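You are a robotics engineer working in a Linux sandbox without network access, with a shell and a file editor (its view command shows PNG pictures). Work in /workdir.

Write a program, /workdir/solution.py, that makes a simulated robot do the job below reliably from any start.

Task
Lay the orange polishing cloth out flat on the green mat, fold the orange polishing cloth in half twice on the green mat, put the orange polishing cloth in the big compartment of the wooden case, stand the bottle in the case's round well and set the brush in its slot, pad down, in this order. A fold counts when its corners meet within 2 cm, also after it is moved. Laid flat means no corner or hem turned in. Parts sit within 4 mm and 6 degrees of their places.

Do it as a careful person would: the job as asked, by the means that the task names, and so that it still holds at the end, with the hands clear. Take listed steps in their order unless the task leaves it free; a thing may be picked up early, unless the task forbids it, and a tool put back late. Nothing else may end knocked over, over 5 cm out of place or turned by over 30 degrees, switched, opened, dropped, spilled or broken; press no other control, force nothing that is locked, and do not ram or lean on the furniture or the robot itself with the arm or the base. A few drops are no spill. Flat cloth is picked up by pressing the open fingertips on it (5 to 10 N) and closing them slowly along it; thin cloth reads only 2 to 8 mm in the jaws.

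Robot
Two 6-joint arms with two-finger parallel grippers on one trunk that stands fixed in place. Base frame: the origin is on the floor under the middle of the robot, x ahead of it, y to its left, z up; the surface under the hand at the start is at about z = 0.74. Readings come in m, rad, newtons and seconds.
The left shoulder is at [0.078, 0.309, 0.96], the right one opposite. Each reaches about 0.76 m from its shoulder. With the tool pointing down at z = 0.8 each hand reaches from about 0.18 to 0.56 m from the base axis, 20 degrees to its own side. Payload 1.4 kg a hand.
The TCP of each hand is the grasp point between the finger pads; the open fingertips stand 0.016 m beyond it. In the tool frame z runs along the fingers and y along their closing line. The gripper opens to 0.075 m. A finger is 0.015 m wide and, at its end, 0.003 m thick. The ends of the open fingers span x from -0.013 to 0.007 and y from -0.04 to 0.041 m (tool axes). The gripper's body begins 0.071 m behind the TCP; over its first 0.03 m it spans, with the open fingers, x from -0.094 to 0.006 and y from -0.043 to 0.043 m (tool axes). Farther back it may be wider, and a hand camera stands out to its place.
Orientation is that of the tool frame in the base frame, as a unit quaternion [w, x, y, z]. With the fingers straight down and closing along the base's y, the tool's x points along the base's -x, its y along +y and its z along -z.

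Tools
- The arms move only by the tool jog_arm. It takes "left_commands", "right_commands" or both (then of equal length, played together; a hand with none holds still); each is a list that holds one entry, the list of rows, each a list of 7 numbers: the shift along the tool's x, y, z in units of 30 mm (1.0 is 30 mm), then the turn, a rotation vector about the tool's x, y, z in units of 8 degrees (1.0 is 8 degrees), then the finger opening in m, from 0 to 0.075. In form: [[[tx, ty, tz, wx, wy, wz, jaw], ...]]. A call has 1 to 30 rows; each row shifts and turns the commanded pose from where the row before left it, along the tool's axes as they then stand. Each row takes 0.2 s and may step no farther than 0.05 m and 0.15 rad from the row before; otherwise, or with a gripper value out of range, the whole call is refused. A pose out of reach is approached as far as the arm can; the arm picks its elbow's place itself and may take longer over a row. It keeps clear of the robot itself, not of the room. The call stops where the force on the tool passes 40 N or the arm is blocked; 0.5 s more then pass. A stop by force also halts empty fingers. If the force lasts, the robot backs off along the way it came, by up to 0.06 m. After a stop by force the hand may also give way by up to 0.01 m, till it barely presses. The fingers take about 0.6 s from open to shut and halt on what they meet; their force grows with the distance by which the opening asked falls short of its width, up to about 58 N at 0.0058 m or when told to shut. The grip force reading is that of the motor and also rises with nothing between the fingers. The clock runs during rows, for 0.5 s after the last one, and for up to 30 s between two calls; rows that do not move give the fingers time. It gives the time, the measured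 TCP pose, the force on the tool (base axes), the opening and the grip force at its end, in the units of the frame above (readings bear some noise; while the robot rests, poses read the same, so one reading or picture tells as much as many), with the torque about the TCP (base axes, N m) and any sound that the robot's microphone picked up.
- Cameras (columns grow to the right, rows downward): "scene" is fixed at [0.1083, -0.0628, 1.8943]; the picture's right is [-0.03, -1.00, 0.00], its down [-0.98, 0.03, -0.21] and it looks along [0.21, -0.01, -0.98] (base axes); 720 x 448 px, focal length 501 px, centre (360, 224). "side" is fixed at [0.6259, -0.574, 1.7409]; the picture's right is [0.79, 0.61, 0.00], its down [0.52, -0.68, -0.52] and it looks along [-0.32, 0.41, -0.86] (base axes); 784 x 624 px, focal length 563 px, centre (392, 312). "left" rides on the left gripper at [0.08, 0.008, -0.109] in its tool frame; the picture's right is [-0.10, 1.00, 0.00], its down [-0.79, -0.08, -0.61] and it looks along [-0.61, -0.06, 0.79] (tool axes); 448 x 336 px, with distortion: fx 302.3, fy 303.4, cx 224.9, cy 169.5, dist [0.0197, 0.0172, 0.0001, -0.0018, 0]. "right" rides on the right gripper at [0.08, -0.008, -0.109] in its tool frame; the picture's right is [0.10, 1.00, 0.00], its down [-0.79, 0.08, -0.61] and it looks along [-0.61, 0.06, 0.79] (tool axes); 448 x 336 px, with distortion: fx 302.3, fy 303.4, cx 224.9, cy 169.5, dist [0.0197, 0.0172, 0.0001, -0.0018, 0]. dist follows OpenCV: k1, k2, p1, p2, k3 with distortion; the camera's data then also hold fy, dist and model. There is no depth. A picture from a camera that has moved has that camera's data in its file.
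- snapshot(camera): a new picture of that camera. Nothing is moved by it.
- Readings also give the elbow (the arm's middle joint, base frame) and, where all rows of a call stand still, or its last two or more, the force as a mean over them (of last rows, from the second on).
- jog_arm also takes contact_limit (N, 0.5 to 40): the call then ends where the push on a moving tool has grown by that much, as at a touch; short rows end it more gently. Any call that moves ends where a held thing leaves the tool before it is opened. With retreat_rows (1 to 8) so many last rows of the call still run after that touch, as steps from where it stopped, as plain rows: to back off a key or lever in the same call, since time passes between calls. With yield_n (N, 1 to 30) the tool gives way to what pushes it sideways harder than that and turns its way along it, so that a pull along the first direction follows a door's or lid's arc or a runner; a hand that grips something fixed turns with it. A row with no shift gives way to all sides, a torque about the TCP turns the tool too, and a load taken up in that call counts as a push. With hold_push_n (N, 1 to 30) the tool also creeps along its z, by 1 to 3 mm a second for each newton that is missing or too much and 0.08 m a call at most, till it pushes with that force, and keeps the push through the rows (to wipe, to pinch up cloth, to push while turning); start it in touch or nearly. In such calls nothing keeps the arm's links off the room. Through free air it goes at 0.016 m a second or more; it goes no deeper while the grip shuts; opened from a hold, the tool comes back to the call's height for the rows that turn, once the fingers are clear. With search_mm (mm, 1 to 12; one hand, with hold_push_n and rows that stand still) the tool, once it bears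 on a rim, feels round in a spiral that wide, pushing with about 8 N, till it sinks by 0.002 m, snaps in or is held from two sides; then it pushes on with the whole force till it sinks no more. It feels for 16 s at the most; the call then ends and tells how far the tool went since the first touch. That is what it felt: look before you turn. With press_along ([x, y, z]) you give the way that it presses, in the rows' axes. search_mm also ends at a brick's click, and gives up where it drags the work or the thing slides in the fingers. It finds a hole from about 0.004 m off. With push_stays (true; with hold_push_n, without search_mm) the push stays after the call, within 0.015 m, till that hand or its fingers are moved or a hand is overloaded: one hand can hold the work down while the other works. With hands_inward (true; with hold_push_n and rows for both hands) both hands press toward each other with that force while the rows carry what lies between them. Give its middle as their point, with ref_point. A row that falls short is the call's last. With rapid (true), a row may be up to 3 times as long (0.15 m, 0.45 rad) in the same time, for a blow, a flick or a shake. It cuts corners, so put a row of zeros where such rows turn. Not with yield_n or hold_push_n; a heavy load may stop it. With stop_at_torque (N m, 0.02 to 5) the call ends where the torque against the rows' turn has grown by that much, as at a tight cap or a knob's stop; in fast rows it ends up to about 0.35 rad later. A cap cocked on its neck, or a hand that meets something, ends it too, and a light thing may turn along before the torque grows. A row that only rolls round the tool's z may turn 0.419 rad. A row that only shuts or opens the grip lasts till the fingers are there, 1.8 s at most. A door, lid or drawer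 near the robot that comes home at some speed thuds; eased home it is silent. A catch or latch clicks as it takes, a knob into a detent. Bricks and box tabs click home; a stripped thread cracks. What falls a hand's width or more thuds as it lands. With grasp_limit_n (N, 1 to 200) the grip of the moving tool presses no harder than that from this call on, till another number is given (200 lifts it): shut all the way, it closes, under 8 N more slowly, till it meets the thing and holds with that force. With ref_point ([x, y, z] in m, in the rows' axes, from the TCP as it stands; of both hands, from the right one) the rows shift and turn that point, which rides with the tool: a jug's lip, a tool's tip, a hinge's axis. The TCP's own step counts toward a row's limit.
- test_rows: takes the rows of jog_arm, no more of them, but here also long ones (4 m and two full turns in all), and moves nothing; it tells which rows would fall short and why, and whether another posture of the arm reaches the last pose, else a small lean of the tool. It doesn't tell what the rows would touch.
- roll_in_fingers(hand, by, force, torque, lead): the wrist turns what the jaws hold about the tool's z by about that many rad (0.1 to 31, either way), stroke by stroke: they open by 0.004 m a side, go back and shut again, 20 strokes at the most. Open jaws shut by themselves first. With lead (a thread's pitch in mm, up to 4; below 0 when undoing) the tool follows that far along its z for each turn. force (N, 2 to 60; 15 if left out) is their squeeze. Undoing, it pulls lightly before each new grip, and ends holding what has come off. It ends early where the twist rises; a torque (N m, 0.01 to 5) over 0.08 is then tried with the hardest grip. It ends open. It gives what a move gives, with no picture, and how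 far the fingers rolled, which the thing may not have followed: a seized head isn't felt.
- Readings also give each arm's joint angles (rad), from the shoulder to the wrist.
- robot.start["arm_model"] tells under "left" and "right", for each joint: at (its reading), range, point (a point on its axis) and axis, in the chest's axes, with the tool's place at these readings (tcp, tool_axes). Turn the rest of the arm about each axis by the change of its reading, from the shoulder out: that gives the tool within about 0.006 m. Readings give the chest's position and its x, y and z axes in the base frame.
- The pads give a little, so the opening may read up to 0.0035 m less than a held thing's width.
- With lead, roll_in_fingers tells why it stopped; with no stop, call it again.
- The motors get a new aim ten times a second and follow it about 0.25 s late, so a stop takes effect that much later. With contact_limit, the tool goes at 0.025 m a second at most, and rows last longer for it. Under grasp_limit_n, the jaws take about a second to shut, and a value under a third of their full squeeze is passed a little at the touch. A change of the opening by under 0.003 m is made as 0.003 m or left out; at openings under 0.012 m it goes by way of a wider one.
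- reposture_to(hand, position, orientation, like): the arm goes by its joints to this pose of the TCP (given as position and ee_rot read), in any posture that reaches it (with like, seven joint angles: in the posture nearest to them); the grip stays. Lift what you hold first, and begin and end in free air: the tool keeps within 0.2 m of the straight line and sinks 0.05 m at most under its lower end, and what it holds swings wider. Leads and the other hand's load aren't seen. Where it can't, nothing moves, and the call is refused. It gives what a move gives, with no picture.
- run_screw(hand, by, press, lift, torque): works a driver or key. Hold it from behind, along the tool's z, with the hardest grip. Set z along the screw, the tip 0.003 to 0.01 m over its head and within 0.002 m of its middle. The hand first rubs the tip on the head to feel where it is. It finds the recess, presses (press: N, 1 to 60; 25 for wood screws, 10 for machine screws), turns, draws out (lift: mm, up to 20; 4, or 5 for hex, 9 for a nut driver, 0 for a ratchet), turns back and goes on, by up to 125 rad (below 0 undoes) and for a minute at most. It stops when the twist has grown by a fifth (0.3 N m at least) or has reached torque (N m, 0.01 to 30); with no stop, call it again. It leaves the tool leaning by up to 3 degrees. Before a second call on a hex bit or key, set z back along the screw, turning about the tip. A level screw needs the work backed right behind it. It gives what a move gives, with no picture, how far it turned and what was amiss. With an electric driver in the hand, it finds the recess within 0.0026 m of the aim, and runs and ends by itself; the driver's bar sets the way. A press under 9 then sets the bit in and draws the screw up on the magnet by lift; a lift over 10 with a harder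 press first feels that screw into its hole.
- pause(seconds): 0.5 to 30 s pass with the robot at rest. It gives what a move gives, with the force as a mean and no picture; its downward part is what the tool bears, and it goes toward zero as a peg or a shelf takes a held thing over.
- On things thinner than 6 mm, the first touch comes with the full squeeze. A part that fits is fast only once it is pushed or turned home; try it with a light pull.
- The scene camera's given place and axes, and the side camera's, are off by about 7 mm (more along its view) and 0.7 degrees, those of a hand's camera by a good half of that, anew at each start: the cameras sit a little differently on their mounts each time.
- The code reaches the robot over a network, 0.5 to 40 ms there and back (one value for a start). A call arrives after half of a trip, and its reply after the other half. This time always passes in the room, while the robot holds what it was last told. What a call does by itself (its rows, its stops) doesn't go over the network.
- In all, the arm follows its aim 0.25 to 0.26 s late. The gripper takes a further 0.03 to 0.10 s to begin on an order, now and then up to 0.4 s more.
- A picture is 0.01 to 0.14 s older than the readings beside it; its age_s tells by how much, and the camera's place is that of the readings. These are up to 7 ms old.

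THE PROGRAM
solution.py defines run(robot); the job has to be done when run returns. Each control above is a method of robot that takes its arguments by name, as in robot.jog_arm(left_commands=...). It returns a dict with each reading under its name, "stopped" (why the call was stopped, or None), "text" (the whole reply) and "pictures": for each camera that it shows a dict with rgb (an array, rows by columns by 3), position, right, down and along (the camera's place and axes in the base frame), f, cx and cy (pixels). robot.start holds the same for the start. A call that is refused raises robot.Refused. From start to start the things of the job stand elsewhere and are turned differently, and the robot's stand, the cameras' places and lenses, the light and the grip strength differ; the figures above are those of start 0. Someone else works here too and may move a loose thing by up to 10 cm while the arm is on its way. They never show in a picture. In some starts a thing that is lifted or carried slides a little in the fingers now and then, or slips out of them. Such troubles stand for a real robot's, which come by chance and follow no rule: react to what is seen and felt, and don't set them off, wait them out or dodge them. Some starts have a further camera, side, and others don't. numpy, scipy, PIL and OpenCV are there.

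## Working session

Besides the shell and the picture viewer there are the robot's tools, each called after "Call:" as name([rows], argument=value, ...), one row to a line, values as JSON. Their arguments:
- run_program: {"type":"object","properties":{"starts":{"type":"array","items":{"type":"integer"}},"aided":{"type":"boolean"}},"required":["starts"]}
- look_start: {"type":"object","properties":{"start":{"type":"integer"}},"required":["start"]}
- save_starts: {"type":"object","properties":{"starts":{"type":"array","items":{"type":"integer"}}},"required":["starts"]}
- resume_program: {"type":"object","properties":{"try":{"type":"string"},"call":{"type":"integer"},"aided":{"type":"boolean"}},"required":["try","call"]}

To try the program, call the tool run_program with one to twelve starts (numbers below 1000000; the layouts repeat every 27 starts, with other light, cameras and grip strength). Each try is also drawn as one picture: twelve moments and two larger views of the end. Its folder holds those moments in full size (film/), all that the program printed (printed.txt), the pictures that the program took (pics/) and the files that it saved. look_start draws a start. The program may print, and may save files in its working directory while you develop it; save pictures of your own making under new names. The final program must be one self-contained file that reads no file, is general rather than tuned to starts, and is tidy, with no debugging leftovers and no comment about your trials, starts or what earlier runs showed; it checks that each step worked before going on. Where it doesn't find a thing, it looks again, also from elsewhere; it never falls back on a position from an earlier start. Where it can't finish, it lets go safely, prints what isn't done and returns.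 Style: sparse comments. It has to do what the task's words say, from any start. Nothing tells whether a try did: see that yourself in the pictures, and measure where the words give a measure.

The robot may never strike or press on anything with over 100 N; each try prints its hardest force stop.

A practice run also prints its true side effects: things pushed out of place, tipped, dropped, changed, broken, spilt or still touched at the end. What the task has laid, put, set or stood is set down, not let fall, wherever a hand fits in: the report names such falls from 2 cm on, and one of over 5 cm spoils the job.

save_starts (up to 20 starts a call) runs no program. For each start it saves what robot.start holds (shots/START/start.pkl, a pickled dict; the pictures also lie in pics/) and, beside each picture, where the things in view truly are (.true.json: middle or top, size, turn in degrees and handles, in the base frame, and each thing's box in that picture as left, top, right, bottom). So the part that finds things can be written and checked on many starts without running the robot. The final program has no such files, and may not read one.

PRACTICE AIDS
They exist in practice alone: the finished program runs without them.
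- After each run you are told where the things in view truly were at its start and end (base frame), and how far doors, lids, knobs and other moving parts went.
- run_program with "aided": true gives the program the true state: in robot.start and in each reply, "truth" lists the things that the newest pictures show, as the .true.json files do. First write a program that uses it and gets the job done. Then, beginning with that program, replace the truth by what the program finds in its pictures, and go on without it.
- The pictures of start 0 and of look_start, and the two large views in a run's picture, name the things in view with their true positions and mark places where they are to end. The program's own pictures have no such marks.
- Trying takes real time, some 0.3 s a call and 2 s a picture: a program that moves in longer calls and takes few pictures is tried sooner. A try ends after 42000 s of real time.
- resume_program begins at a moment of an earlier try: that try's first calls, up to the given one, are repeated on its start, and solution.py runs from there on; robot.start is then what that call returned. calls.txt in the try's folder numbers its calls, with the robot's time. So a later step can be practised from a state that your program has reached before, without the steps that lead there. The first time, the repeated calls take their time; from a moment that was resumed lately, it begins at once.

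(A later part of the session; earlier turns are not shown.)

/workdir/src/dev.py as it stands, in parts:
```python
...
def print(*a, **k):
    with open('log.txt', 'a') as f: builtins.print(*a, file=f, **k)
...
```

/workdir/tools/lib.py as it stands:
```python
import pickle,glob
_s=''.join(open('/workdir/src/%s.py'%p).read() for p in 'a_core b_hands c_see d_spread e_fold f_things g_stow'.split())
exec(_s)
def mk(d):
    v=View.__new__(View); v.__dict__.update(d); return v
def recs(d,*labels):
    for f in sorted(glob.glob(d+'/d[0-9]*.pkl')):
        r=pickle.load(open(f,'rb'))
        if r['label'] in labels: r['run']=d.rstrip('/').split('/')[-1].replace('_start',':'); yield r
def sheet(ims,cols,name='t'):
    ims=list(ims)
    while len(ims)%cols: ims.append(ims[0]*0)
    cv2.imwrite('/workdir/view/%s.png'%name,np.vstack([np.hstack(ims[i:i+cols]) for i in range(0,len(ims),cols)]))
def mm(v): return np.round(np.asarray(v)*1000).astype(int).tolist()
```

```bash
cd /workdir && S=0.42 G=1 python3 tools/fp.py survey,tent 4 400 204_start47:226:247 204_start10:195:213 204_start34:213:231 204_start35:138:155 && python3 -c "
import cv2; print(cv2.imread('view/t.png').shape)"
```

```text
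(1200, 1600, 3)
```

View /workdir/view/t.png

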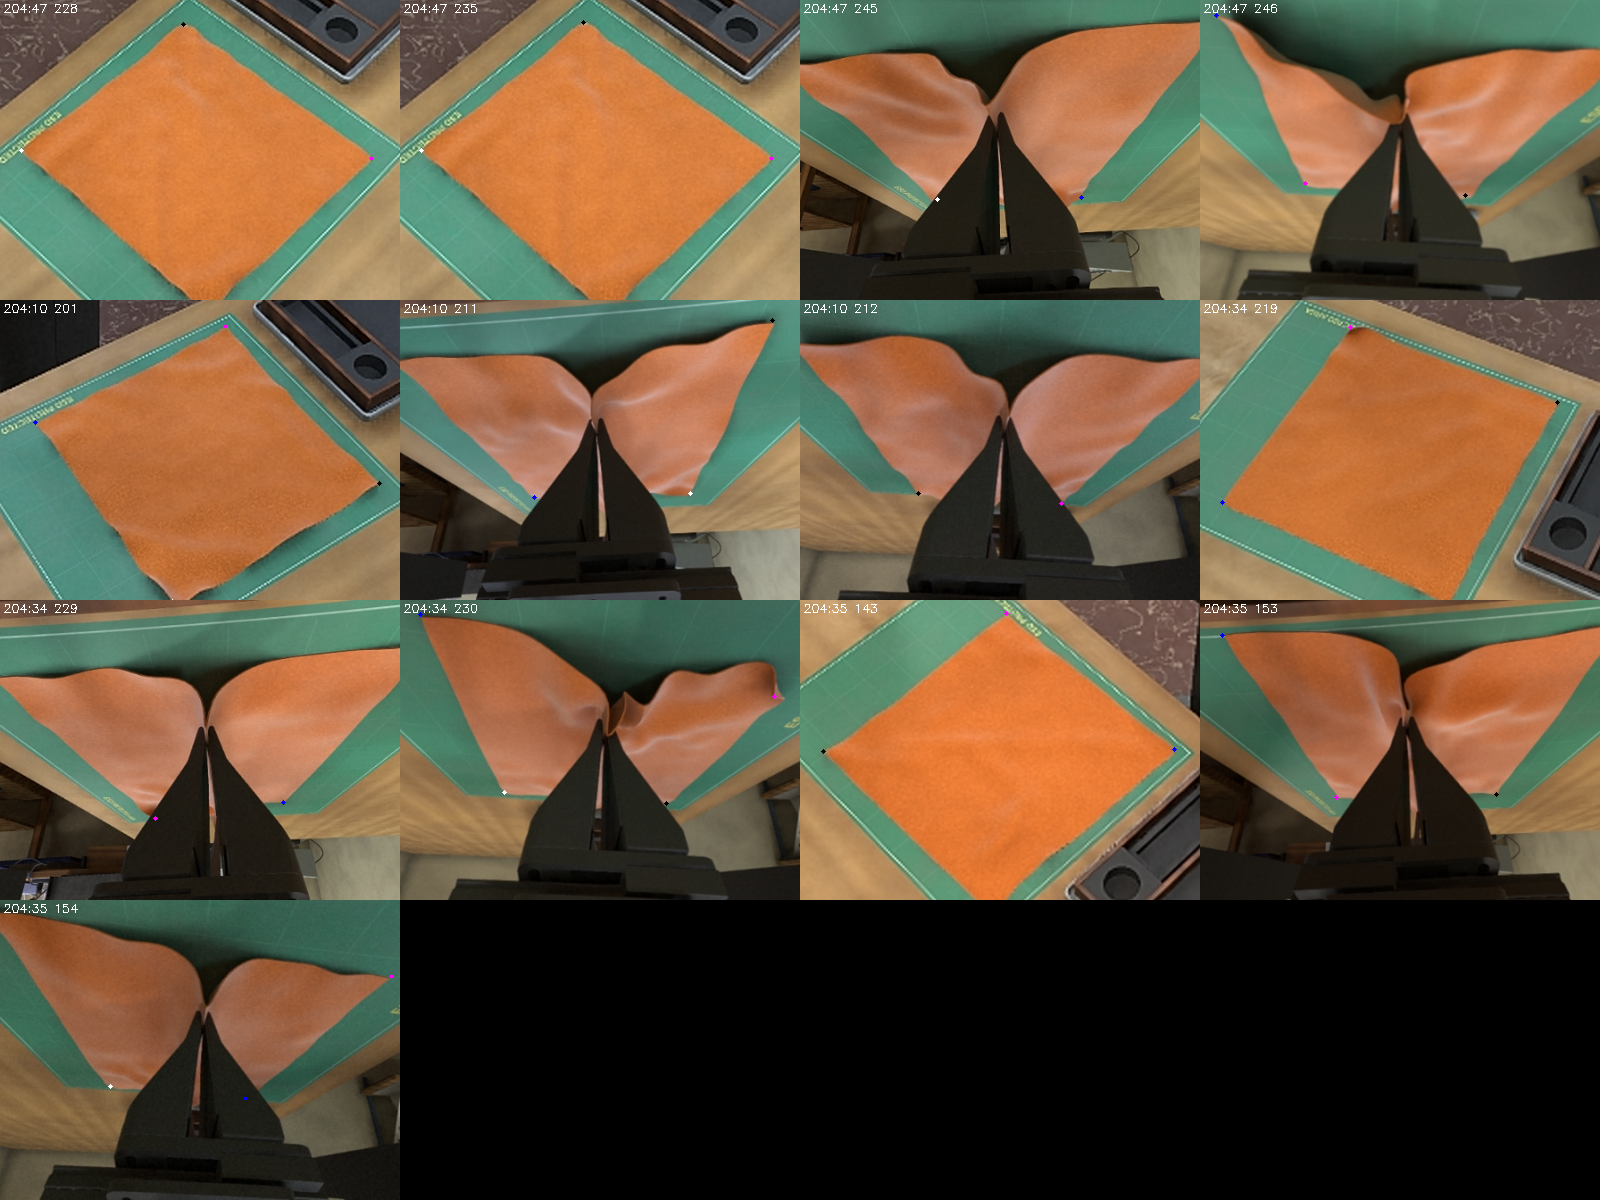

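```bash
cd /workdir && cat src/exp89.py src/exp90.py src/h_run.py; for s in 14 28 2 10; do echo == $s; awk '/V2|variant|turned/{p=1} p' runs/204_start$s/log.txt | grep -E 'tent|shut2|hang2|free2|turned|spread |bay|wedged' | head -24 | cut -c1-200; done
```

```text
def closeup(rig, arm, xy, floor, label):
    keep(rig, label, [inspect(rig, arm, at(xy, floor), 0.16)]); rig.park(arm)
def main(robot):
    global LIMIT, G2, ANY, DOUBLE, PY
    LIMIT, ANY = 800, True
    rig = begin(robot); locate_case(rig)
    V = [(1, 0.064, 0), (2, 0.062, 0.9), (2, 0.062, 0), (2, 0.05, 0)]
    k = int(rig.mat.centre.sum() * 1e5)
    for attempt in range(20):
        try:
            shape = spread(rig, attempt > 0); say(rig, 'flat')
            LIMIT += 150
            try:
                shape = advance(rig, fold_once, shape, FLAT)
                must(shape.fits(STRIP, 0.015), 'askew1')
                k += 1; hands, G2, lean = V[k % len(V)]; print('VAR', hands, G2, lean)
                if hands == 1:
                    shape = advance(rig, fold_single, shape, STRIP); PY = TURN - np.pi / 2
                else:
                    DOUBLE = DOUBLE._replace(gap=G2, lean=lean); PY = rig.wider = 0
                    shape = advance(rig, turn_strip, shape, STRIP)
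                    must(shape.fits(STRIP[::-1], 0.02), 'askewT')
                    def fold_twice(rig, shape):
                        global DOUBLE
                        DOUBLE = DOUBLE._replace(gap=min(OPEN, DOUBLE.gap + rig.wider)); fold(rig, shape, DOUBLE, -0.03)
                    shape = advance(rig, fold_twice, shape, STRIP[::-1])
                must(int(spreadof(rig).split('/')[0]) < 30, 'bad')
                if hands == 2: shape = advance(rig, turn_square, shape, SQUARE)
                rig.right.jaw = OPEN; closeup(rig, rig.right, shape.centre, 0, 'sq')
                locate_case(rig)
                advance(rig, pack, shape, SQUARE)
                say(rig, 'PACKED %s %s' % (is_packed(rig), spreadof(rig)))
                closeup(rig, rig.left, rig.case.point(BAY), FLOOR, 'pk')
            finally: LIMIT -= 150
        except Setback as s: print('  again', s)
        if not any(arm.holding for arm in rig.arms): fetch(rig)
def closeup(rig, arm, xy, floor, label):
    keep(rig, label, [inspect(rig, arm, at(xy, floor), 0.13)]); rig.park(arm)
def strip_order(rig):
    c = own(rig); l = [int(i) for i in np.argsort(-c[:, 1])]
    top = l[0] if c[l[0], 2] > c[l[1], 2] else l[1]; bot = l[0] + l[1] - top
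    rig.order = [bot, top, (2 * top - bot) % 4, (2 * bot - top) % 4]
def main(robot):
    global LIMIT, ANY, DOUBLE
    LIMIT, ANY = 900, True
    DOUBLE = DOUBLE._replace(ease=0)
    rig = begin(robot); shape = survey(rig); strip_order(rig); say(rig, 'strip')
    shape = advance(rig, turn_strip, shape, STRIP)
    must(shape.fits(STRIP[::-1], 0.02))
    shape = advance(rig, fold_twice, shape, STRIP[::-1])
    must(int(spreadof(rig).split('/')[0]) < 40, 'bad')
    shape = advance(rig, turn_square, shape, SQUARE)
    locate_case(rig)
    advance(rig, pack, shape, SQUARE)
    say(rig, 'PACKED %s %s' % (is_packed(rig), spreadof(rig)))
    closeup(rig, rig.left, rig.case.point(BAY), FLOOR, 'pk')


# ---------------------------------------------------------------- the job

def job(rig):
    """Yields what is still to be done, before each step."""
    yield "the cloth, the bottle and the brush"
    rig.calibrate()
    locate_case(rig)
    say(rig, 'cal')  # DEV
    fold_and_pack(rig)
    yield "the bottle and the brush"
    stow(rig, Bottle)
    yield "the brush"
    stow(rig, Brush)
    yield "the bottle"
    if not is_stowed(rig, Bottle):
        stow(rig, Bottle)
    yield "the cloth"
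    must(is_packed(rig), "it no longer lies folded in the case")


def run(robot):
    rig, left_over = Rig(robot), None
    try:
        for left_over in job(rig):
            pass
        print("The cloth, the bottle and the brush are in the case.")
    except (Failed, robot.Refused) as trouble:
        print("Not put away: %s (%s)." % (left_over, trouble))
    for finish in (put_down, put_down):
        with suppress(Failed, robot.Refused):
            return finish(rig)
== 14
  [483] turned 253/253 [[1,-5,0],[243,-54,1],[247,-55,0]] b [-152, 3, 1]
   spread 253/253 extents [128, 259] yaw -0.05
  [498] tent l [91, 107] true [] [] w 22
  [499] tent r [93, 88] true [83, 82, -85, -89] [-37, -37, -20, -22] w 33
  [499] shut2 g62 e19 tilt 0 [126,124,-123,-127] [-42,-42,38,39] [-20,-16,-3,-5] w 2233
  [502] hang2  27/27 [[-2,12,0],[25,11,-2],[24,8,-3]] b [-252, -46, 51]
  [506] free2  8/8 [[-1,1,0],[7,3,-1],[0,3,-1]] b [-117, -42, 2]
   spread 8/8 extents [129, 131] yaw 0.13
  [520] turned 8/8 [[-2,-1,0],[-2,7,-1],[-4,1,-1]] b [18, -23, 2]
   spread 8/8 extents [121, 130] yaw -0.03
  [537] wedged 0.10 w30 7/7 [[-1,2,1],[6,1,0],[0,3,0]] b [17, -26, 1]
  [543] bay    3/4 [[-1,1,1],[2,1,-1],[0,2,-1]] b [26, 295, 12]
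   spread 3/4 extents [145, 34] yaw -0.08
   bay 3/4 4 [138, 133] [73, 71]
== 28
  [231] turned 253/253 [[6,-13,10],[248,-38,1],[250,-39,0]] b [-167, 3, 1]
   spread 253/253 extents [129, 260] yaw -0.30
   spread 253/253 extents [128, 260] yaw -0.10
   spread 253/253 extents [128, 260] yaw -0.10
   spread 253/253 extents [128, 260] yaw -0.10
  [506] tent l [110, 111] true [107, -102] [-23, -28] w 17
  [507] tent r [107, 110] true [104, -100] [-25, -24] w 17
   spread 252/252 extents [125, 257] yaw -0.07
  [529] turned 250/250 [[2,-3,0],[250,-4,7],[248,-1,4]] b [-158, -19, 6]
   spread 250/250 extents [130, 259] yaw -0.17
  [544] tent l [106, 76] true [] [] w 21
  [545] tent r [96, 113] true [102, 85, -99, -102] [-17, -24, -14, -17] w 29
  [545] shut2 g62 e19 tilt 0 [126,124,-124,-122] [-22,-37,24,25] [-2,-6,0,0] w 2129
  [548] hang2  35/40 [[-9,-9,24],[23,5,4],[20,8,2]] b [-249, -28, 29]
  [553] free2  15/18 [[15,-3,-9],[12,4,-11],[4,5,-11]] b [-133, -36, 12]
   spread 15/18 extents [130, 132] yaw 0.06
  [567] turned 15/17 [[4,14,-9],[-3,11,-12],[-5,4,-12]] b [17, -27, 13]
   spread 15/17 extents [132, 136] yaw 0.00
  [584] wedged 0.30 w32 16/18 [[16,-2,-8],[9,-1,-12],[2,3,-12]] b [3, -35, 13]
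  [590] bay    16/18 [[16,2,-8],[6,-1,-13],[1,2,-13]] b [14, 291, 24]
   bay 15/16 4 [138, 138] [70, 73]
== 2
  [159] turned 262/262 [[-8,-2,0],[239,-28,1],[254,-8,0]] b [-139, -44, 1]
   spread 262/262 extents [130, 261] yaw 0.10
  [174] tent l [104, 110] true [111] [82] w 22
  [175] tent r [108, 108] true [107, 102, -90, -111] [-10, -7, -14, 11] w 106
  [175] shut2 g62 e19 tilt 0 [121,129,-119,-132] [-16,-19,33,25] [4,4,1,4] w 2306
  [178] hang2  53/61 [[-6,-53,25],[8,-46,39],[11,-4,0]] b [-247, 3, 6]
  [182] free2  67/67 [[24,-48,0],[42,-45,0],[3,10,0]] b [-163, 0, 1]
   spread 67/67 extents [146, 157] yaw -0.16
  [319] tent l [107, 107] true [102, -103] [-25, -23] w 17
  [320] tent r [102, 101] true [97, -94] [-33, -24] w 17
   spread 262/262 extents [129, 262] yaw -0.03
  [339] turned 253/253 [[6,0,6],[253,-3,3],[243,-8,4]] b [-141, -57, 1]
   spread 253/253 extents [131, 256] yaw 0.11
  [354] tent l [112, 106] true [] [] w 19
  [355] tent r [122, 112] true [121, 109, -107, -111] [-6, -9, -9, -8] w 19
  [355] shut2 g50 e19 tilt 0 [127,121,-126,-116] [-5,-11,20,6] [12,8,8,14] w 1919
  [358] hang2  49/59 [[-28,-27,34],[13,-28,26],[7,7,1]] b [-232, -31, 4]
  [362] free2  50/50 [[24,-30,2],[33,-35,0],[3,5,0]] b [-165, -21, 1]
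   spread 50/50 extents [130, 149] yaw -0.12
== 10
  [423] turned 256/256 [[2,-8,5],[255,-15,1],[256,-15,0]] b [-148, -11, 1]
   spread 256/256 extents [129, 259] yaw -0.17
  [439] tent l [94, 106] true [102, 102] [90, 89] w 23
  [440] tent r [105, 104] true [105, 79, -103, -103] [-13, -28, 6, 5] w 27
  [440] shut2 g62 e19 tilt 0 [131,129,-124,-125] [-24,-48,23,24] [-7,-14,18,19] w 2327
   spread 255/255 extents [257, 129] yaw -0.00
  [460] tent l [93, 102] true [-97] [100] w 27
  [461] tent r [104, 91] true [96, 62, -81, -83] [-3, -12, -20, -19] w 27
  [461] shut2 g74 e19 tilt 0 [128,115,-127,-126] [-31,-52,47,44] [6,6,-7,-7] w 2727
   spread 252/252 extents [254, 130] yaw 0.00
  [479] tent l [93, 107] true [] [] w 23
  [480] tent r [103, 94] true [108, 80, -86, -87] [-5, -15, -18, -18] w 27
  [480] shut2 g75 e19 tilt 0 [126,92,-125,-126] [-17,-11,40,40] [10,7,-1,-1] w 2327
  [483] hang2  29/35 [[1,-12,22],[17,-23,20],[11,-17,19]] b [-253, -6, 29]
  [488] free2  34/34 [[15,-10,4],[26,-22,-3],[25,-17,-2]] b [-133, -15, 4]
   spread 34/34 extents [137, 134] yaw -0.05
```

```bash
cd /workdir && for d in $(ls -d runs/19[0-9]_* runs/20[0-3]_* | sort -V); do grep -E 'shut2|free2' $d/log.txt 2>/dev/null | sed "s|^|${d#runs/} |" | cut -c1-150; done | awk '{$2=""; print}' | sed 's/ b \[.*//' | tail -75
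```

```text
193_start14  shut2 g44 tilt 0.45 [105,108,110,109] w 26
193_start14  free2 6/6 [[-1,-4,1],[-2,1,-1],[-1,2,0]]
195_start2  shut2 g44 tilt 0.45 [120,125,121,124] w 22
195_start2  free2 21/22 [[10,-19,7],[13,-13,-1],[2,-4,0]]
195_start10  shut2 g44 tilt 0.45 [119,119,115,131] w 19
195_start10  shut2 g44 tilt 0.45 [116,116,117,134] w 19
195_start10  shut2 g44 tilt 0.45 [115,115,116,133] w 19
195_start12  shut2 g44 tilt 0.45 [119,110,104,123] w 21
195_start12  free2 38/38 [[19,-21,-4],[9,16,-4],[-2,1,-4]]
195_start27  shut2 g44 tilt 0.45 [132,122,111,110] w 22
195_start27  shut2 g44 tilt 0.45 [133,122,109,111] w 22
195_start27  shut2 g44 tilt 0.45 [134,123,112,113] w 22
195_start30  shut2 g44 tilt 0.45 [122,108,114,112] w 21
195_start30  free2 24/24 [[20,-8,0],[17,-10,-2],[2,7,-3]]
195_start34  shut2 g44 tilt 0.45 [131,110,113,94] w 26
195_start34  shut2 g44 tilt 0.45 [134,108,116,93] w 26
195_start47  shut2 g44 tilt 0.45 [122,115,122,119] w 21
195_start47  free2 12/13 [[11,-2,6],[11,-5,-5],[3,4,-1]]
196_start12  shut2 g44 tilt 0.45 [105,109,110,130] w 21
196_start12  shut2 g44 tilt 0.45 [108,110,110,134] w 21
196_start12  shut2 g44 tilt 0.45 [118,111,112,130] w 18
196_start12  free2 156/156 [[93,-97,7],[80,-73,2],[152,36,0]]
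196_start27  shut2 g44 tilt 0.45 [101,112,107,128] w 22
196_start27  shut2 g44 tilt 0.45 [102,111,109,130] w 22
196_start27  shut2 g44 tilt 0.45 [111,117,111,124] w 19
196_start27  free2 100/100 [[93,-37,4],[79,-12,-3],[47,41,-3]]
196_start28  shut2 g44 tilt 0.45 [112,113,112,122] w 21
196_start28  free2 32/32 [[17,-26,-2],[12,-11,-2],[-4,-4,-1]]
198_start27  shut2 tilt 0.45 [105,105,122,132] [-10, -13, -57, -49] w 22
198_start27  shut2 tilt 0.45 [125,124,123,144] [-56, -60, -55, -46] w 15
198_start27  free2 163/163 [[78,-83,7],[75,-74,0],[142,-81,0]]
198_start28  shut2 tilt 0.45 [118,123,121,135] [-40, -58, -62, -46] w 17
198_start28  free2 114/114 [[92,-62,0],[81,-39,0],[112,-21,0]]
199_start12  shut2 g75 p10 tilt 0.45 [123,130,-121,-129] [-29,-36,27,20] [9,6,11,9] w 24
199_start12  free2 20/23 [[11,-16,11],[9,-9,-1],[-7,-8,-1]]
200_start27  shut2 g75 p10 tilt 0.45 [120,130,-120,-132] [-33,-36,27,23] [6,8,9,8] w 31
200_start27  free2 23/23 [[-8,-2,8],[4,-18,-2],[-14,-18,1]]
201_start12  shut2 g75 p10 tilt 0 [124,129,-116,-126] [-38,-41,28,24] [-7,-7,2,1] w 2127
201_start12  free2 19/19 [[-4,0,11],[10,2,0],[-9,6,0]]
202_start12  shut2 g75 e0 tilt 0 [122,128,-118,-127] [-35,-40,32,26] [0,-2,9,12] w 2427
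202_start12  free2 25/27 [[-4,-4,10],[0,9,0],[-17,17,0]]
```

```bash
cd /workdir && cat src/d_spread.py
```

```text
# ---------------------------------------------------------------- spreading the cloth

HEM = 0.008
ONE_LAYER = 0.0025


def survey(rig, arms=()):
    views = rig.overview() + [rig.look(arm) for arm in arms]
    shape = Shape(views, Grid(rig.mat.point(0, -0.1), 0.48, 0.0015), rig.obstacles)
    keep(rig, 'survey', views)  # DEV
    return shape


def search(rig):
    """Looks for the cloth with the fixed cameras, then with each hand; None if the left hand has fetched it."""
    spots = ((rig.right, (0, -0.3)), (rig.right, (-0.15, -0.1)), (rig.right, (0.15, -0.4)), (rig.left, (-0.15, 0.1)),
             (rig.left, (0.15, 0.2)), (rig.left, (0, 0.5)))
    shape = survey(rig)
    if shape.area < 0.003 and fetch(rig):
        return None
    for arm, spot in spots:
        if shape.area > 0.001:
            return shape
        xy = rig.mat.point(*spot)
        shape = Shape([inspect(rig, arm, at(xy), 0.25)], Grid(xy, 0.3, 0.0015), rig.obstacles)
        rig.park()
    raise Failed("the cloth is not to be seen")


def lane(rig):
    """Where across the mat both arms work best."""
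    return np.clip(-rig.mat.centre[1], -0.035, 0.035)


def inside(xy, inward, closing, gap):
    """The spot nearest to a corner at which both open fingertips stand on the cloth."""
    sides = [way(heading(inward) + turn) for turn in (-np.pi / 4, np.pi / 4)]
    return xy + sum(u * (HEM + 0.003 * abs(cross(u, closing)) + gap / 2 * abs(u @ closing)) for u in sides)


def closer(rig, arm, xy, inward, within=0.015):
    """The corner near `xy` as the hand's camera shows it, or None if there is no cloth there."""
    view = rig.look(arm)
    close = Shape([view], Grid(xy, 0.09, 0.0007), rig.obstacles)
    keep(rig, 'close', [view], xy=xy, corner=True)  # DEV
    if close.area < 0.001 or np.linalg.norm(close.ring - xy, axis=1).min() > 0.04:
        return None
    for c in close.corners:
        if norm(c.xy - xy) < within and c.known > 0.5 and c.blunt < 0.01:
            return c.xy, c.inward
    return close.ring[np.argmin(np.linalg.norm(close.ring - xy, axis=1))], inward


def take(rig, corners, gap=GAP, slack=0.7, single=False):
    """Each arm pinches its corner (xy, inward, turn), the ridge being turned from the corner's middle line."""
    depth = dict.fromkeys(corners, 0.0)

    def places(arms):
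        found = {}
        for arm in arms:
            xy, inward, turn = corners[arm]
            xy, ridge = xy + depth[arm] * inward, heading(inward) + turn
            spot = inside(xy, inward, way(ridge + np.pi / 2), gap)
            R = pinch_tool(rig, arm, spot, ridge, slack, 0.3 * (len(corners) - 1))
            R = pinch_tool(rig, arm, spot, ridge, 1.5, 0.3) if R is None else R
            if R is None:
                print('   no tool', arm.side, mm(xy - rig.mat.centre))  # DEV
                return None
            found[arm] = inside(xy, inward, R[:2, 1], gap), R
            arm.body = wrap(heading(inward) - facing(R))
        return found

    corners = dict(corners)
    for attempt in range(3):
        arms = [arm for arm in corners if not arm.holding]
        plan = places(arms)
        if plan is None or not hover(rig, {arm: ((xy + corners[arm][0]) / 2, R) for arm, (xy, R) in plan.items()}, gap):
            return False
        for arm in arms:
            seen = closer(rig, arm, *corners[arm][:2])
            if seen is None:
                print('   not there')  # DEV
                return False
            corners[arm] = (*seen, corners[arm][2])
        plan = places(arms)
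        if plan is None:
            return False
        if pinch(rig, plan, gap) is None:
            return False
        for arm in arms: d = np.linalg.norm(_data[-1]['own'][:, :2] - corners[arm][0], axis=1); print('   take', arm.side, mm(corners[arm][0] - rig.mat.centre), 'c%d miss %d' % (d.argmin(), 1000 * d.min()), 'body %.1f tilt %.2f gap %d' % (arm.body, np.arccos(-plan[arm][1][2, 2]), gap * 1000), 'w %d' % (arm.width * 1e4))  # DEV
        again = [arm for arm in arms if not arm.holding or single and attempt < 2 and arm.width > ONE_LAYER]
        if not again:
            return True
        gap = min(gap + 0.01 * any(not arm.holding for arm in again), 0.06)
        for arm in again:
            depth[arm] += 0.02 * bool(arm.holding)
        let_go(rig, again, gap)
    return False


def release(rig, arms):
    let_go(rig, arms)
    rig.park(*arms)


def put_down(rig):
    """Lowers whatever cloth the hands hold to the mat before they let go."""
    arms = [arm for arm in rig.arms if arm.holding]
    if arms:
        middle = np.mean([tip(arm)[:2] for arm in arms], 0)
        shift = rig.mat.point(*np.clip(rig.mat.local(middle), (-0.08, -0.3), (0.1, 0.08))) - middle
        carry(rig, {arm: [[*(tip(arm)[:2] + shift), height, facing(arm.aim[1])] for height in (tip(arm)[2], 0.015)]
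                    for arm in arms})
    release(rig, rig.arms)


def trail(rig, arm, length):
    """Lets the cloth hang from one hand and draws it out on the table, its tail towards the other arm."""
    mat, s = rig.mat, arm.sign
    start = mat.point(-0.09, -0.12 * s + (s < 0) * 0.03)
    start[1] = np.clip(start[1], -0.18, 0.06)
    along = unit([np.interp(mat.centre[0], (0.5, 0.575), (0.42, 0.42 if s > 0 else 0.1)), 0.9 * s])
    yaw = heading(-along) - arm.body
    carry(rig, {arm: [[*(tip(arm)[:2] + start) / 2, 0.28, yaw], [*start, 0.35, yaw]]}, rest=1)
    shake(rig, [arm], (0, 0, -0.08))
    carry(rig, {arm: [[*(start + along * 0.12), length - 0.04, yaw],
                      [*(start + along * (length + 0.07)), 0.035 + 0.015 * s, yaw]]}, speed=0.15, least=0.45, skew=0.6)


def sweep(rig, span, path, inward, **options):
    """Takes both hands abreast through waypoints (x on the mat, height)."""
    paths = {arm: [[*rig.mat.point(x, lane(rig) + arm.sign * span / 2), height, -arm.sign * inward - arm.body]
                   for x, height in path] for arm in rig.arms}

    def room(leaning):
        return min(apart({arm: reach(rig, arm, w[:2], w[2], w[3], *leaning) for arm, w in zip(paths, stop)})
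                   for stop in zip(*paths.values()))

    leanings = (0.4, 0), (0.45, 0.4), (0.5, 0.8), (0.7, 0.4), (0.8, 0.8)
    least, skew = next((leaning for leaning in leanings if room(leaning) > 0.025), None) or max(leanings, key=room)
    carry(rig, paths, least=least, skew=skew, **options)


def between(rig):
    return norm((tip(rig.left) - tip(rig.right))[:2])


def shake(rig, arms, jerk):
    rig.send({arm: [((arm.command[0] + k * np.array(jerk), arm.command[1]), 0) for k in (1, 0, 1, 0, 1, 0, 0, 0)]
              for arm in arms}, rapid=True)


def hang(rig, longest, x, inward):
    """Lifts the cloth and parts the hands till it is taut between them; returns their span."""
    span = min(between(rig), longest)
    sweep(rig, span, [(0.0, 0.22)], inward, rest=1)
    while span < longest + 0.02 and span - between(rig) < 0.02:
        span += 0.02
        sweep(rig, span, [(0.0, 0.22)], inward, rest=1)
    span = min(between(rig) - 0.006, longest)
    sweep(rig, span, [(x, 0.24)], inward, rest=1)
    shake(rig, rig.arms, (-0.09 * np.sign(x), 0, 0))
    say(rig, '  hang %.3f of %.3f' % (between(rig), span))  # DEV
    return span


def lay_away(rig, inward):
    """Draws the cloth down on the mat away from the robot, which brings its lowest corners to the front."""
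    span = hang(rig, 0.3, -0.14, inward)
    sweep(rig, span, [(-0.05, 0.165), (min(0.085, 0.59 - rig.mat.centre[0]), 0.015)], inward, speed=0.15)


def lay_flat(rig):
    """Draws the cloth towards the robot till its near hem hangs over the table's edge, where it falls open."""
    inward = np.pi / 4
    span = hang(rig, 0.238, 0.12, inward)
    sweep(rig, span, [(0.02, 0.165), (-0.08, 0.08)], inward, speed=0.15)
    sweep(rig, span, [(-0.12, 0.05), (rig.edge, 0.04), (rig.edge - 0.01, 0.015)], inward, speed=0.15)
    shape = survey(rig, rig.arms)
    lying = np.where(shape.mask, rig.mat.local(shape.grid.xy)[..., 0] - rig.edge, 0).max(0)
    say(rig, '  lying %d' % (1e3 * np.median(lying[lying > 0]) if lying.any() else 0))  # DEV
    if (lying > 0.65 * SIDE).sum() <= (lying > 0).sum() / 2:
        lay_away(rig, inward)
    release(rig, rig.arms)


def draw_up(rig, shape):
    """Drags the cloth by its far corners from the table's edge to the middle of the mat."""
    corners = shape.box()[0]
    half = np.array([SIDE, min(norm(corners[1, 1] - corners[1, -1]) + 0.012, SIDE)]) / 2
    with suppress(Setback):
        drag_corners(rig, corners, half, (1, 1), (1, -1))
    release(rig, rig.arms)
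    return survey(rig)


def corner_goal(rig, half, key):
    centre = np.interp(norm(rig.mat.centre - rig.left.base), (0.58, 0.62), (-0.007, -0.016)), lane(rig)
    return rig.mat.point(*(centre + half * np.array(key)))


def drag_corners(rig, corners, half, *keys):
    stroke(rig, {arm: (corners[key] - 0.014 * np.array(key), corner_goal(rig, half, key) - 0.014 * np.array(key))
                 for arm, key in zip(rig.arms, keys)})


def first_hold(rig, shape, tried):
    for c, arm in product(shape.corners, (rig.right, rig.left)):
        fresh = all(norm(c.xy - xy) > 0.015 for xy in tried)
        if fresh and c.known > 0.5 and pinch_tool(rig, arm, c.xy + 0.03 * c.inward, heading(c.inward)) is not None:
            tried.append(c.xy)
            return take(rig, {arm: (c.xy, c.inward, 0)}, 0.042)
    tried.clear()
    return False


def take_top(rig, arms, xy, floor=0.0):
    """Pinches the cloth away from its rim, where the upper layer comes up alone."""
    for arm in arms:
        pose = reach(rig, arm, xy, floor, arm.bearing(xy), 0.1)
        if arm.margin(pose) > 0.05 and pose[1][2, 2] < -0.7:
            arm.body = 0.0
            rig.swing({arm: reach(rig, arm, xy, 0.09, arm.bearing(xy), np.arccos(-pose[1][2, 2]))}, jaw=0.04)
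            return pinch(rig, {arm: (xy, pose[1])}, 0.04, 5.0, floor + 0.003, 0.02)
    return False


def take_tail(rig, holder):
    """The free hand takes the corner that is farthest from the other one's hold."""
    length = 0.27
    for _ in range(3):
        trail(rig, holder, length)
        shape, grip = survey(rig), tip(holder)[:2]
        must(shape.area > 0.001, "the cloth is hidden")
        far = np.linalg.norm(shape.ring - grip, axis=1)
        say(rig, 'trail %s far %.3f' % (holder.side, far.max()))  # DEV
        if far.max() < 0.17:
            break
        tails = [(c.xy, c.inward) for c in shape.corners if norm(c.xy - grip) > far.max() - 0.03]
        xy, inward = tails[0] if tails else (shape.ring[np.argmax(far)], shape.inward[np.argmax(far)])
        if take(rig, {rig.other(holder): (xy, inward, 0)}, 0.04):
            return True
        release(rig, [rig.other(holder)])
        length = np.clip(far.max() - 0.015, 0.19, 0.3)
    return False


def open_out(rig, holder):
    """The holder changes over to a corner next to the other hand's; the cloth is then laid down by these two."""
    lay_away(rig, np.pi / 2)
    holder, free = rig.other(holder), holder
    let_go(rig, [free])
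    peer(rig, free, rig.mat.point(0, lane(rig)))
    shape, grip = survey(rig, [free]), tip(holder)[:2]
    say(rig, 'folded')  # DEV
    print('   corners', [(mm(c.xy - rig.mat.centre), mm(norm(c.xy - grip)), round(float(c.cost), 1), round(float(max(u @ unit(grip - c.xy) for u in c.sides)), 2), 'T' if np.linalg.norm(own(rig)[:, :2] - c.xy, axis=1).min() < 0.01 else '') for c in shape.corners[:3]])  # DEV
    c = next((c for c in shape.corners if 0.14 < norm(c.xy - grip) < 0.26 and c.xy[0] < grip[0] - 0.07), None)
    if c and take(rig, {free: (c.xy, c.inward, np.pi / 4 * np.sign(cross(c.inward, grip - c.xy)))}, single=True):
        lay_flat(rig)


def peer(rig, arm, xy):
    """Turns the hand's camera on this place from the arm's own side, clear of the other hand."""
    for tilt in (0.0, 0.15, 0.3, 0.45):
        R = tool(arm.bearing(xy) - 0.5 * arm.sign, tilt)
        pose = at(xy) - R @ (arm.lens + 0.33 * unit([-0.6, 0, 0.8])), R
        if arm.margin(pose) > 0.05 and clear(rig, pose) and apart({arm: pose, rig.other(arm): rig.other(arm).aim}) > 0.04:
            return rig.swing({arm: pose})
    return rig.park(arm)


def stretch(rig, shape):
    """Drags the corners, two opposite ones at a time, to where those of the flat cloth belong. Wrinkles that would
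    skew the folds make one diagonal short; that one is pulled farther."""
    short, extra, last, misfits = 1 if shape.skew() > 0 else -1, 0.004, None, []
    for _ in range(5):
        misfits.append(shape.misfit(FLAT)[2])
        skew = short * shape.skew()
        say(rig, '  stretch misfit %d skew %d' % (1000 * shape.misfit(FLAT, 0.004)[2], 1000 * skew))  # DEV
        stuck = len(misfits) > 2 and misfits[-1] > max(0.6 * misfits[-3], 0.007 + rig.curl)
        if stuck or last and is_flat(rig, shape) and -0.009 < skew < 0.001:
            break
        extra += 0.004 * (skew > 0.001)
        last = short if skew > 0.001 or last != short and skew > -0.009 else -short
        drag_corners(rig, shape.box()[0], SIDE / 2 + extra * (last == short), (-last, 1), (last, -1))
        shape = survey(rig)
        must(shape.area > 0.5 * SIDE ** 2, "the cloth has been rumpled")
    return shape


def is_flat(rig, shape):
    centre, yaw, misfit = shape.misfit(FLAT, rig.curl)
    return (misfit < 0.0065 and abs(yaw - rig.mat.yaw) < 0.12 and abs(rig.mat.local(centre)[1] - lane(rig)) < 0.02
            and (np.abs(rig.mat.local(shape.ring)) < MAT_HALF).all() and shape.chamfer(FLAT) < 0.007 + rig.curl)


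def relay(rig, shape, turn_over=False):
    """Takes a half spread cloth by its near edge and lays it anew."""
    corners, _ = shape.box()
    ahead = heading(corners[-1, 1] - corners[-1, -1]) - np.pi / 2
    say(rig, 'relay %d' % turn_over)  # DEV
    taken = take(rig, {arm: (corners[-1, arm.sign], way(ahead - arm.sign * np.pi / 4), -arm.sign * np.pi / 4)
                       for arm in rig.arms}, slack=0.6)
    if taken and turn_over:
        lay_away(rig, np.pi / 4)
        release(rig, rig.arms)
    elif taken:
        lay_flat(rig)
    return taken


def spread(rig, layered):
    """Works the cloth open till it lies flat. If it keeps tucking a corner under, it is turned over."""
    tried, relays, trails, strokes, turned = [], 0, 0, 0, False
    for _ in range(60):
        try:
            holder = next((arm for arm in rig.arms if arm.holding), None)
            if holder and trails < 3:
                release(rig, [rig.other(holder)])
                relays, trails, strokes, turned = 0, trails + 1, 0, False
                layered = not take_tail(rig, holder)
                if not layered:
                    open_out(rig, holder)
                    continue
            put_down(rig)
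            trails, shape = 0, search(rig)
            if shape is None:
                continue
            local = rig.mat.local(shape.ring)
            hung = local[:, 0].min() < rig.edge + 0.008 and np.abs(local[:, 1]).max() < 0.25
            if hung:
                say(rig, 'over1')  # DEV
                shape = draw_up(rig, shape)
                must(shape.area > 0.001, "the cloth is hidden")
            say(rig, 'free area %.2f stray %d' % (shape.area / SIDE ** 2, 1000 * shape.box()[1]))  # DEV
            if shape.area > 0.87 * SIDE ** 2 and shape.box()[1] < 0.02 and strokes < 2:
                strokes += 1
                shape = stretch(rig, shape)
            strokes = 0
            if is_flat(rig, shape):
                return shape
            if not turned and shape.misfit(FLAT, 0.02)[2] < 0.009:
                rig.curl, relays = min(rig.curl + 0.003, 0.012), 0
                turned = relay(rig, shape, turn_over=True)
            elif shape.area > 0.58 * SIDE ** 2 and relays < 2 + 2 * (shape.area > 0.89 * SIDE ** 2):
                turned = relays == 2
                relays += 1 if relay(rig, shape, turned) else 2
            elif not (layered and take_top(rig, rig.arms[::-1], shape.deepest())):
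                release(rig, rig.arms)
                layered = not first_hold(rig, survey(rig) if layered else shape, tried)
        except Setback as setback:
            print("Trying again:", setback)
    raise Failed("the cloth would not lie flat")
```

```bash
cd /workdir && python3 tools/rounds.py '204_*' | cut -c1-170 | grep -v '^ *$' | awk '/^204_start(10|34|47)/{skip=1} /^204_start(12|14|2|27|28|30|35|40|48)( |$)/{skip=0} !skip' | head -90
```

```text
204_start2 
     a.23@53
     R:c2~48/w19 t27@68 L:c0~2/w22 h27 fo@88 R:c1~5/w19 h18 ly196 a.99@122
     m4 m4 FLAT@129,198s
204_start12 
     a.24@53
     R:c0~9/w21 t23@69 L:c2~1/w21 h22 fo@88 R:c1~1/w21 h20 ly161 h20 a.45@118
     R:c0~0/w21 t30@133 L:c2~2/w23 h29 fo@152 R:c1~72/w27 R:c3~65/w36 R:c3~55/w27 h22 ly54 h22 a.46@198
     L:c2~9/w27 t29@213 R:c0~2/w21 h29 fo@232 L:c3~56/w33 L:c1~59/w0 L:c1~59/w0 t25@264 L:c1~4/w11 h19 fo@282 t30@298 R:c1~3/w0 R:c1~6/w21 h30 fo@325 L:c0~2/w21 h18 ly179
     rl L:c0~1/w21 R:c1~6/w21 h22 ly185 a1.02@393
     m6 m5 m7 FLIP L:c0~2/w18 R:c1~5/w21 h22 a.82@427
     rl L:c3~2/w23 R:c2~6/w18 h22 ly200 a1.01@461
     m2 m2 FLAT@468,780s
204_start14 
     a.22@53
     R:c2~55/w30 t24@68 L:c0~32/w22 h24 fo@88 R:c1~3/w22 h21 ly187 a.74@117
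     rl L:c0~41/w0 R:c1~10/w22 L:c0~10/w19 h23 ly125 h23 a.56@156
     R:c1~76/w22 t25@171 L:c3~14/w0 L:c3~16/w19 h23 fo@198 R:c0~17/w33 R:c2~27/w19 h15 ly133 h15 a.37@237
     R:c0~105/w19 t24@252 L:c2~6/w22 h22 fo@270 R:c1~16/w30 R:c1~13/w19 h20 ly78 h20 a.46@309
     R:c0~5/w37 t26@324 L:c2~3/w22 h28 fo@344 R:c3~14/w22 h18 ly169 a.98@378
     m8 m8 m7 FLIP L:c2~0/w22 R:c3~4/w22 h23 a.81@412
     rl L:c1~7/w22 R:c0~3/w22 h23 ly198 a1.00@446
     m3 m2 FLAT@453,736s
204_start27 
     a.25@53
     R:c2~77/w28 t25@68 L:c0~6/w22 h26 fo@88 R:c1~1/w19 h18 ly193 a.99@121
     m10 m8 m6 m7 m6 FLIP L:c0~3/w19 R:c1~4/w22 h24 a.89@176
     m17 m26 m21 rl L:c3~2/w22 R:c2~2/w22 h23 ly201 a1.01@224
     m1 m2 FLAT@231,367s
204_start28 
     a.26@53
     R:c2~3/w22 t28@68 L:c0~1/w23 h28 fo@87 R:c3~1/w23 h21 ly172 a.99@121
     m11 m6 m9 FLIP L:c0~0/w20 R:c3~1/w23 h23 a.78@155
     rl L:c1~13/w18 R:c2~0/w23 h22 ly196 a1.00@189
     m2 m3 FLAT@196,318s
204_start30 
     a.24@53
     R:c2~72/w23 t20@68 L:c0~2/w23 h24 fo@89 R:c1~1/w23 h21 ly205 a.99@124
     m4 m3 FLAT@131,200s
204_start35 
     a.35@53
     R:c2~1/w20 t30@68 L:c0~1/w20 h30 fo@86 R:c3~0/w26 R:c3~4/w23 h15 ly187 a.94@129
     m18 m7 m6 FLAT@143,216s
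204_start40 
     a.22@53
     R:c2~2/w18 t27@68 L:c0~13/w22 h28 fo@88 R:c3~5/w37 R:c3~11/w35 R:c3~7/w42 h14 ly60 h14 a.25@134
     R:c2~1/w20 t28@149 L:c0~3/w20 h29 fo@168 R:c3~11/w20 h17 ly169 a.95@201
     rl L:c0~10/w18 R:c3~0/w22 h23 ly196 a.96@235
     m19 m21 m26 rl L:c0~14/w18 R:c3~1/w15 h23 ly198 a.96@284
     FLIP L:c0~10/w22 R:c3~1/w22 h22 a.77@304
     R:c2~3/w20 t23@319 L:c0~60/w31 h22 fo@338 t22@345 R:c2~4/w22 h21 fo@364 t25@372 L:c0~33/w26 h25 fo@391 R:c3~18/w22 h20 ly93 h20 a.31@422
     R:c0~1/w22 t23@438 L:c2~4/w22 h22 fo@456 R:c3~8/w22 h24 ly87 h26 a.42@487
204_start48 
     a.24@53
     R:c0~13/w28 t21@69 notoolL[-18,-6] t20@76 L:c2~1/w34 h21 fo@97 t27@105 R:c0~9/w25 h26 fo@124 t27@133 L:c2~9/w25 h26 fo@153 a.32@160
     R:c3~9/w19 t17@175 L:c1~16/w0 L:c1~12/w22 h18 fo@203 R:c0~50/w15 h15 ly153 h16 a.22@236
     R:c1~44/w22 t22@251 L:c3~3/w22 h25 fo@272 t27@280 R:c1~5/w19 h27 fo@300 t27@308 L:c3~3/w22 h27 fo@328 R:c0~8/w15 h16 ly120 h17 a.27@360
     L:c3~33/w25 t25@375 R:c1~11/w19 h26 fo@395 t26@403 L:c3~29/w22 h28 fo@423 t29@431 R:c1~11/w19 h29 fo@450
```

```bash
cd /workdir && S=0.3 G=1 python3 tools/fp.py sq,pk 4 400 '204_*' '20[123]_*' '199_*' '200_*' && python3 -c "
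import cv2; print(cv2.imread('view/t.png').shape)"; cat src/c_see.py
```

```text
(1200, 1600, 3)


# ---------------------------------------------------------------- seeing the cloth

SIDE = 0.254
FLAT, STRIP, SQUARE = (SIDE, SIDE), (SIDE / 2, SIDE), (SIDE / 2, SIDE / 2)


def grow(mask, size):
    return cv2.dilate(mask.astype(np.uint8), np.ones((size, size), np.uint8)) > 0


def cloth_pixels(view, dimmest=-1.2):
    """Masks of the cloth and of the bare table or mat; everything else hides the table."""
    red, yellow, light = np.moveaxis(chroma(view.rgb) - view.wood, -1, 0)
    cloth = (red > 0.09 + 0.3 * np.maximum(yellow, 0)) & (light > dimmest)
    mat = red < -0.42
    border = grow(cloth, 5) & grow(mat, 5)
    cloth |= border & (red > -0.1) & (yellow > -0.25) & ~grow(~cloth & ~border & (np.abs(red) < 0.1), 3)
    bare = (mat | border | (np.abs(red - 0.3 * yellow) < 0.1) & (yellow > -0.17) & (light > -1.1)) & ~cloth
    return cloth & (view.hidden == 0), bare & (view.hidden == 0)


class Corner:
    """A bend of the outline, with straight lines fitted to both its sides."""

    def __init__(self, shape, index):
        ring, step = shape.ring, shape.spacing
        self.index = index
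        self.sides, self.lengths, lines, rough, known = [], [], [], [], []
        for sense in (1, -1):
            run = (index + sense * np.arange(int(0.27 / step))) % len(ring)
            near = slice(int(0.007 / step), int(0.034 / step))
            mean, along = fit_line(ring[run[near]])
            lines.append((mean, along))
            rough.append(np.std(cross(along, ring[run[near]] - mean)))
            known.append(shape.sure[run[:near.stop]].mean())
            length = 0.034
            while length < 0.26 and shape.sure[run[int(length / step)]]:
                points = ring[run[near.start:int((length + 0.008) / step)]]
                mean, along = fit_line(points)
                if np.abs(cross(along, points - mean)).max() > 0.002 + 0.015 * length:
                    break
                length += 0.008
            self.sides.append(lines[-1][1])
            self.lengths.append(length)
        (p, u), (q, v) = lines
        self.angle = np.arccos(np.clip(u @ v, -1, 1))
        self.xy = p + u * cross(q - p, v) / cross(u, v) if abs(cross(u, v)) > 0.3 else ring[index]
        self.inward = unit(u + v)
        self.blunt = np.linalg.norm(ring - self.xy, axis=1).min()
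        self.rough, self.known = max(rough), min(known)
        self.cost = ((self.angle - np.pi / 2) / 0.17) ** 2 + (self.blunt / (0.001 + shape.grain)) ** 2
        self.cost += (self.rough / 0.0007) ** 2 + 10 * (1 - self.known) + sum(0.03 / n for n in self.lengths)


def cross(a, b):
    return a[..., 0] * b[..., 1] - a[..., 1] * b[..., 0]


def fit_line(points):
    mean = points.mean(0)
    along = np.linalg.svd(points - mean, full_matrices=False)[2][0]
    return mean, along * np.sign(along @ (points[-1] - points[0]) + 1e-12)


class Shape:
    """The cloth's outline on the table, as these views show it."""

    def __init__(self, views, grid, hidden=(), height=0.001, dimmest=-1.2):
        self.grid, points = grid, grid.points(height)
        seen, free = [], []
        for view in views:
            cloth, bare = cloth_pixels(view, dimmest)
            seen.append(view.sample(cv2.GaussianBlur(cloth.astype(np.float32), (0, 0), 0.6), points))
            free.append(view.sample(cv2.GaussianBlur(bare.astype(np.float32), (0, 0), 0.6), points))
        self.grain = min(norm(v.pos - points[len(points) // 2, len(points) // 2]) / v.K[0, 0] for v in views)
        self.bare = np.max(free, 0) > 0.5
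        mask = (np.max(seen, 0) > 0.5) & ~self.bare
        for centre, half, _ in hidden:
            mask &= (np.abs(grid.xy - centre) > half).any(-1)
        self.mask = ndi.binary_fill_holes(largest(ndi.binary_opening(mask, iterations=1)))
        self.area = self.mask.sum() * grid.step ** 2
        self.corners = []
        if self.area < 0.001:
            return
        self.centre = grid.xy[self.mask].mean(0)
        ring = cv2.findContours(self.mask.astype(np.uint8), cv2.RETR_EXTERNAL, cv2.CHAIN_APPROX_NONE)[0][0][:, 0, ::-1]
        ring = ndi.gaussian_filter1d(grid.origin + ring * grid.step, 1.0, axis=0, mode="wrap")
        run = np.r_[0, np.cumsum(np.linalg.norm(np.roll(ring, -1, 0) - ring, axis=1))]
        self.spacing = 0.001
        even = np.arange(0, run[-1], self.spacing)
        ring = np.stack([np.interp(even, run, np.r_[c, c[0]]) for c in ring.T], 1)
        self.ring = ring = ring if cross(ring, np.roll(ring, -1, 0)).sum() > 0 else ring[::-1]
        along = unit(np.roll(ring, -8, 0) - np.roll(ring, 8, 0))
        self.inward = np.c_[-along[:, 1], along[:, 0]]
        self.sure = grid.value(self.bare, ring - self.inward * (0.002 + 1.5 * self.grain)) > 0.5
        ahead, behind = unit(np.roll(ring, -18, 0) - ring), unit(ring - np.roll(ring, 18, 0))
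        bend = np.arctan2(cross(behind, ahead), (behind * ahead).sum(1))
        peaks = np.nonzero((bend > 0.6) & (bend == ndi.maximum_filter1d(bend, 25, mode="wrap")))[0]
        self.corners = sorted((Corner(self, i) for i in peaks), key=lambda c: c.cost)

    def depth(self):
        """How far each place lies inside the outline."""
        return (ndi.distance_transform_edt(self.mask) - ndi.distance_transform_edt(~self.mask)) * self.grid.step

    def deepest(self, among=True):
        return self.grid.xy.reshape(-1, 2)[np.argmax(self.depth() * among)]

    def box(self):
        """The four outermost points, by their signs along x and y, and how far the outline strays from their sides."""
        yaw = wrap(np.radians(cv2.minAreaRect(self.ring.astype(np.float32))[2]), np.pi / 2)
        keys = (1, 1), (-1, 1), (-1, -1), (1, -1)
        points = np.array([self.ring[np.argmax(self.ring @ way(yaw + heading(key)))] for key in keys])
        outside = cross(self.ring[:, None] - points, unit(np.roll(points, -1, 0) - points)).max(1)
        return dict(zip(keys, points)), np.abs(outside).max()

    def misfit(self, size, curl=0.0):
        """The pose of the rectangle of this size that fits best, and the outline's greatest distance from it.
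        Corners that curl up look short, so they get this allowance."""
        centre, half = self.centre, np.array(size) / 2
        yaw = wrap(np.radians(cv2.minAreaRect(self.ring.astype(np.float32))[2]), np.pi / 2)
        for _ in range(4):
            axes = rot([0, 0, yaw])[:2, :2]
            local = (self.ring - centre) @ axes
            over = np.abs(local) - half
            out = axes.T[np.argmax(over, 1)] * np.sign(local[np.arange(len(local)), np.argmax(over, 1)])[:, None]
            step = np.linalg.lstsq(np.c_[out, cross(self.ring - centre, out)], over.max(1), rcond=None)[0]
            centre, yaw = centre + step[:2], yaw + step[2]
        blunt = [np.linalg.norm(local - half * key, axis=1).min() - self.grain for key in product((-1, 1), repeat=2)]
        stray = np.abs(over.max(1)) - curl * (over.min(1) > -0.03)
        return centre, yaw, max(stray.max(), max(blunt) - curl)

    def chamfer(self, size):
        """How far the bluntest corner falls short of where its hems would meet."""
        centre, yaw, _ = self.misfit(size)
        gaps = []
        for key in product((-1, 1), repeat=2):
            over = (self.ring - centre) @ rot([0, 0, yaw])[:2, :2] * key - np.array(size) / 2
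            hems = [np.median(over[(over[:, k] > -0.04) & (np.abs(over[:, 1 - k] + 0.035) < 0.012), k]) for k in (0, 1)]
            gaps.append((sum(hems) - over.sum(1).max()) / np.sqrt(2))
        return max(gaps)

    def skew(self):
        """By how much the far hem of the flat cloth is shifted to the left of the near one."""
        centre, yaw, _ = self.misfit(FLAT)
        x, y = ((self.grid.xy[self.mask] - centre) @ rot([0, 0, yaw])[:2, :2]).T
        return SIDE * np.corrcoef(x, y)[0, 1]

    def fits(self, size, within):
        return self.area > 0.7 * size[0] * size[1] and self.misfit(size)[2] < within
```

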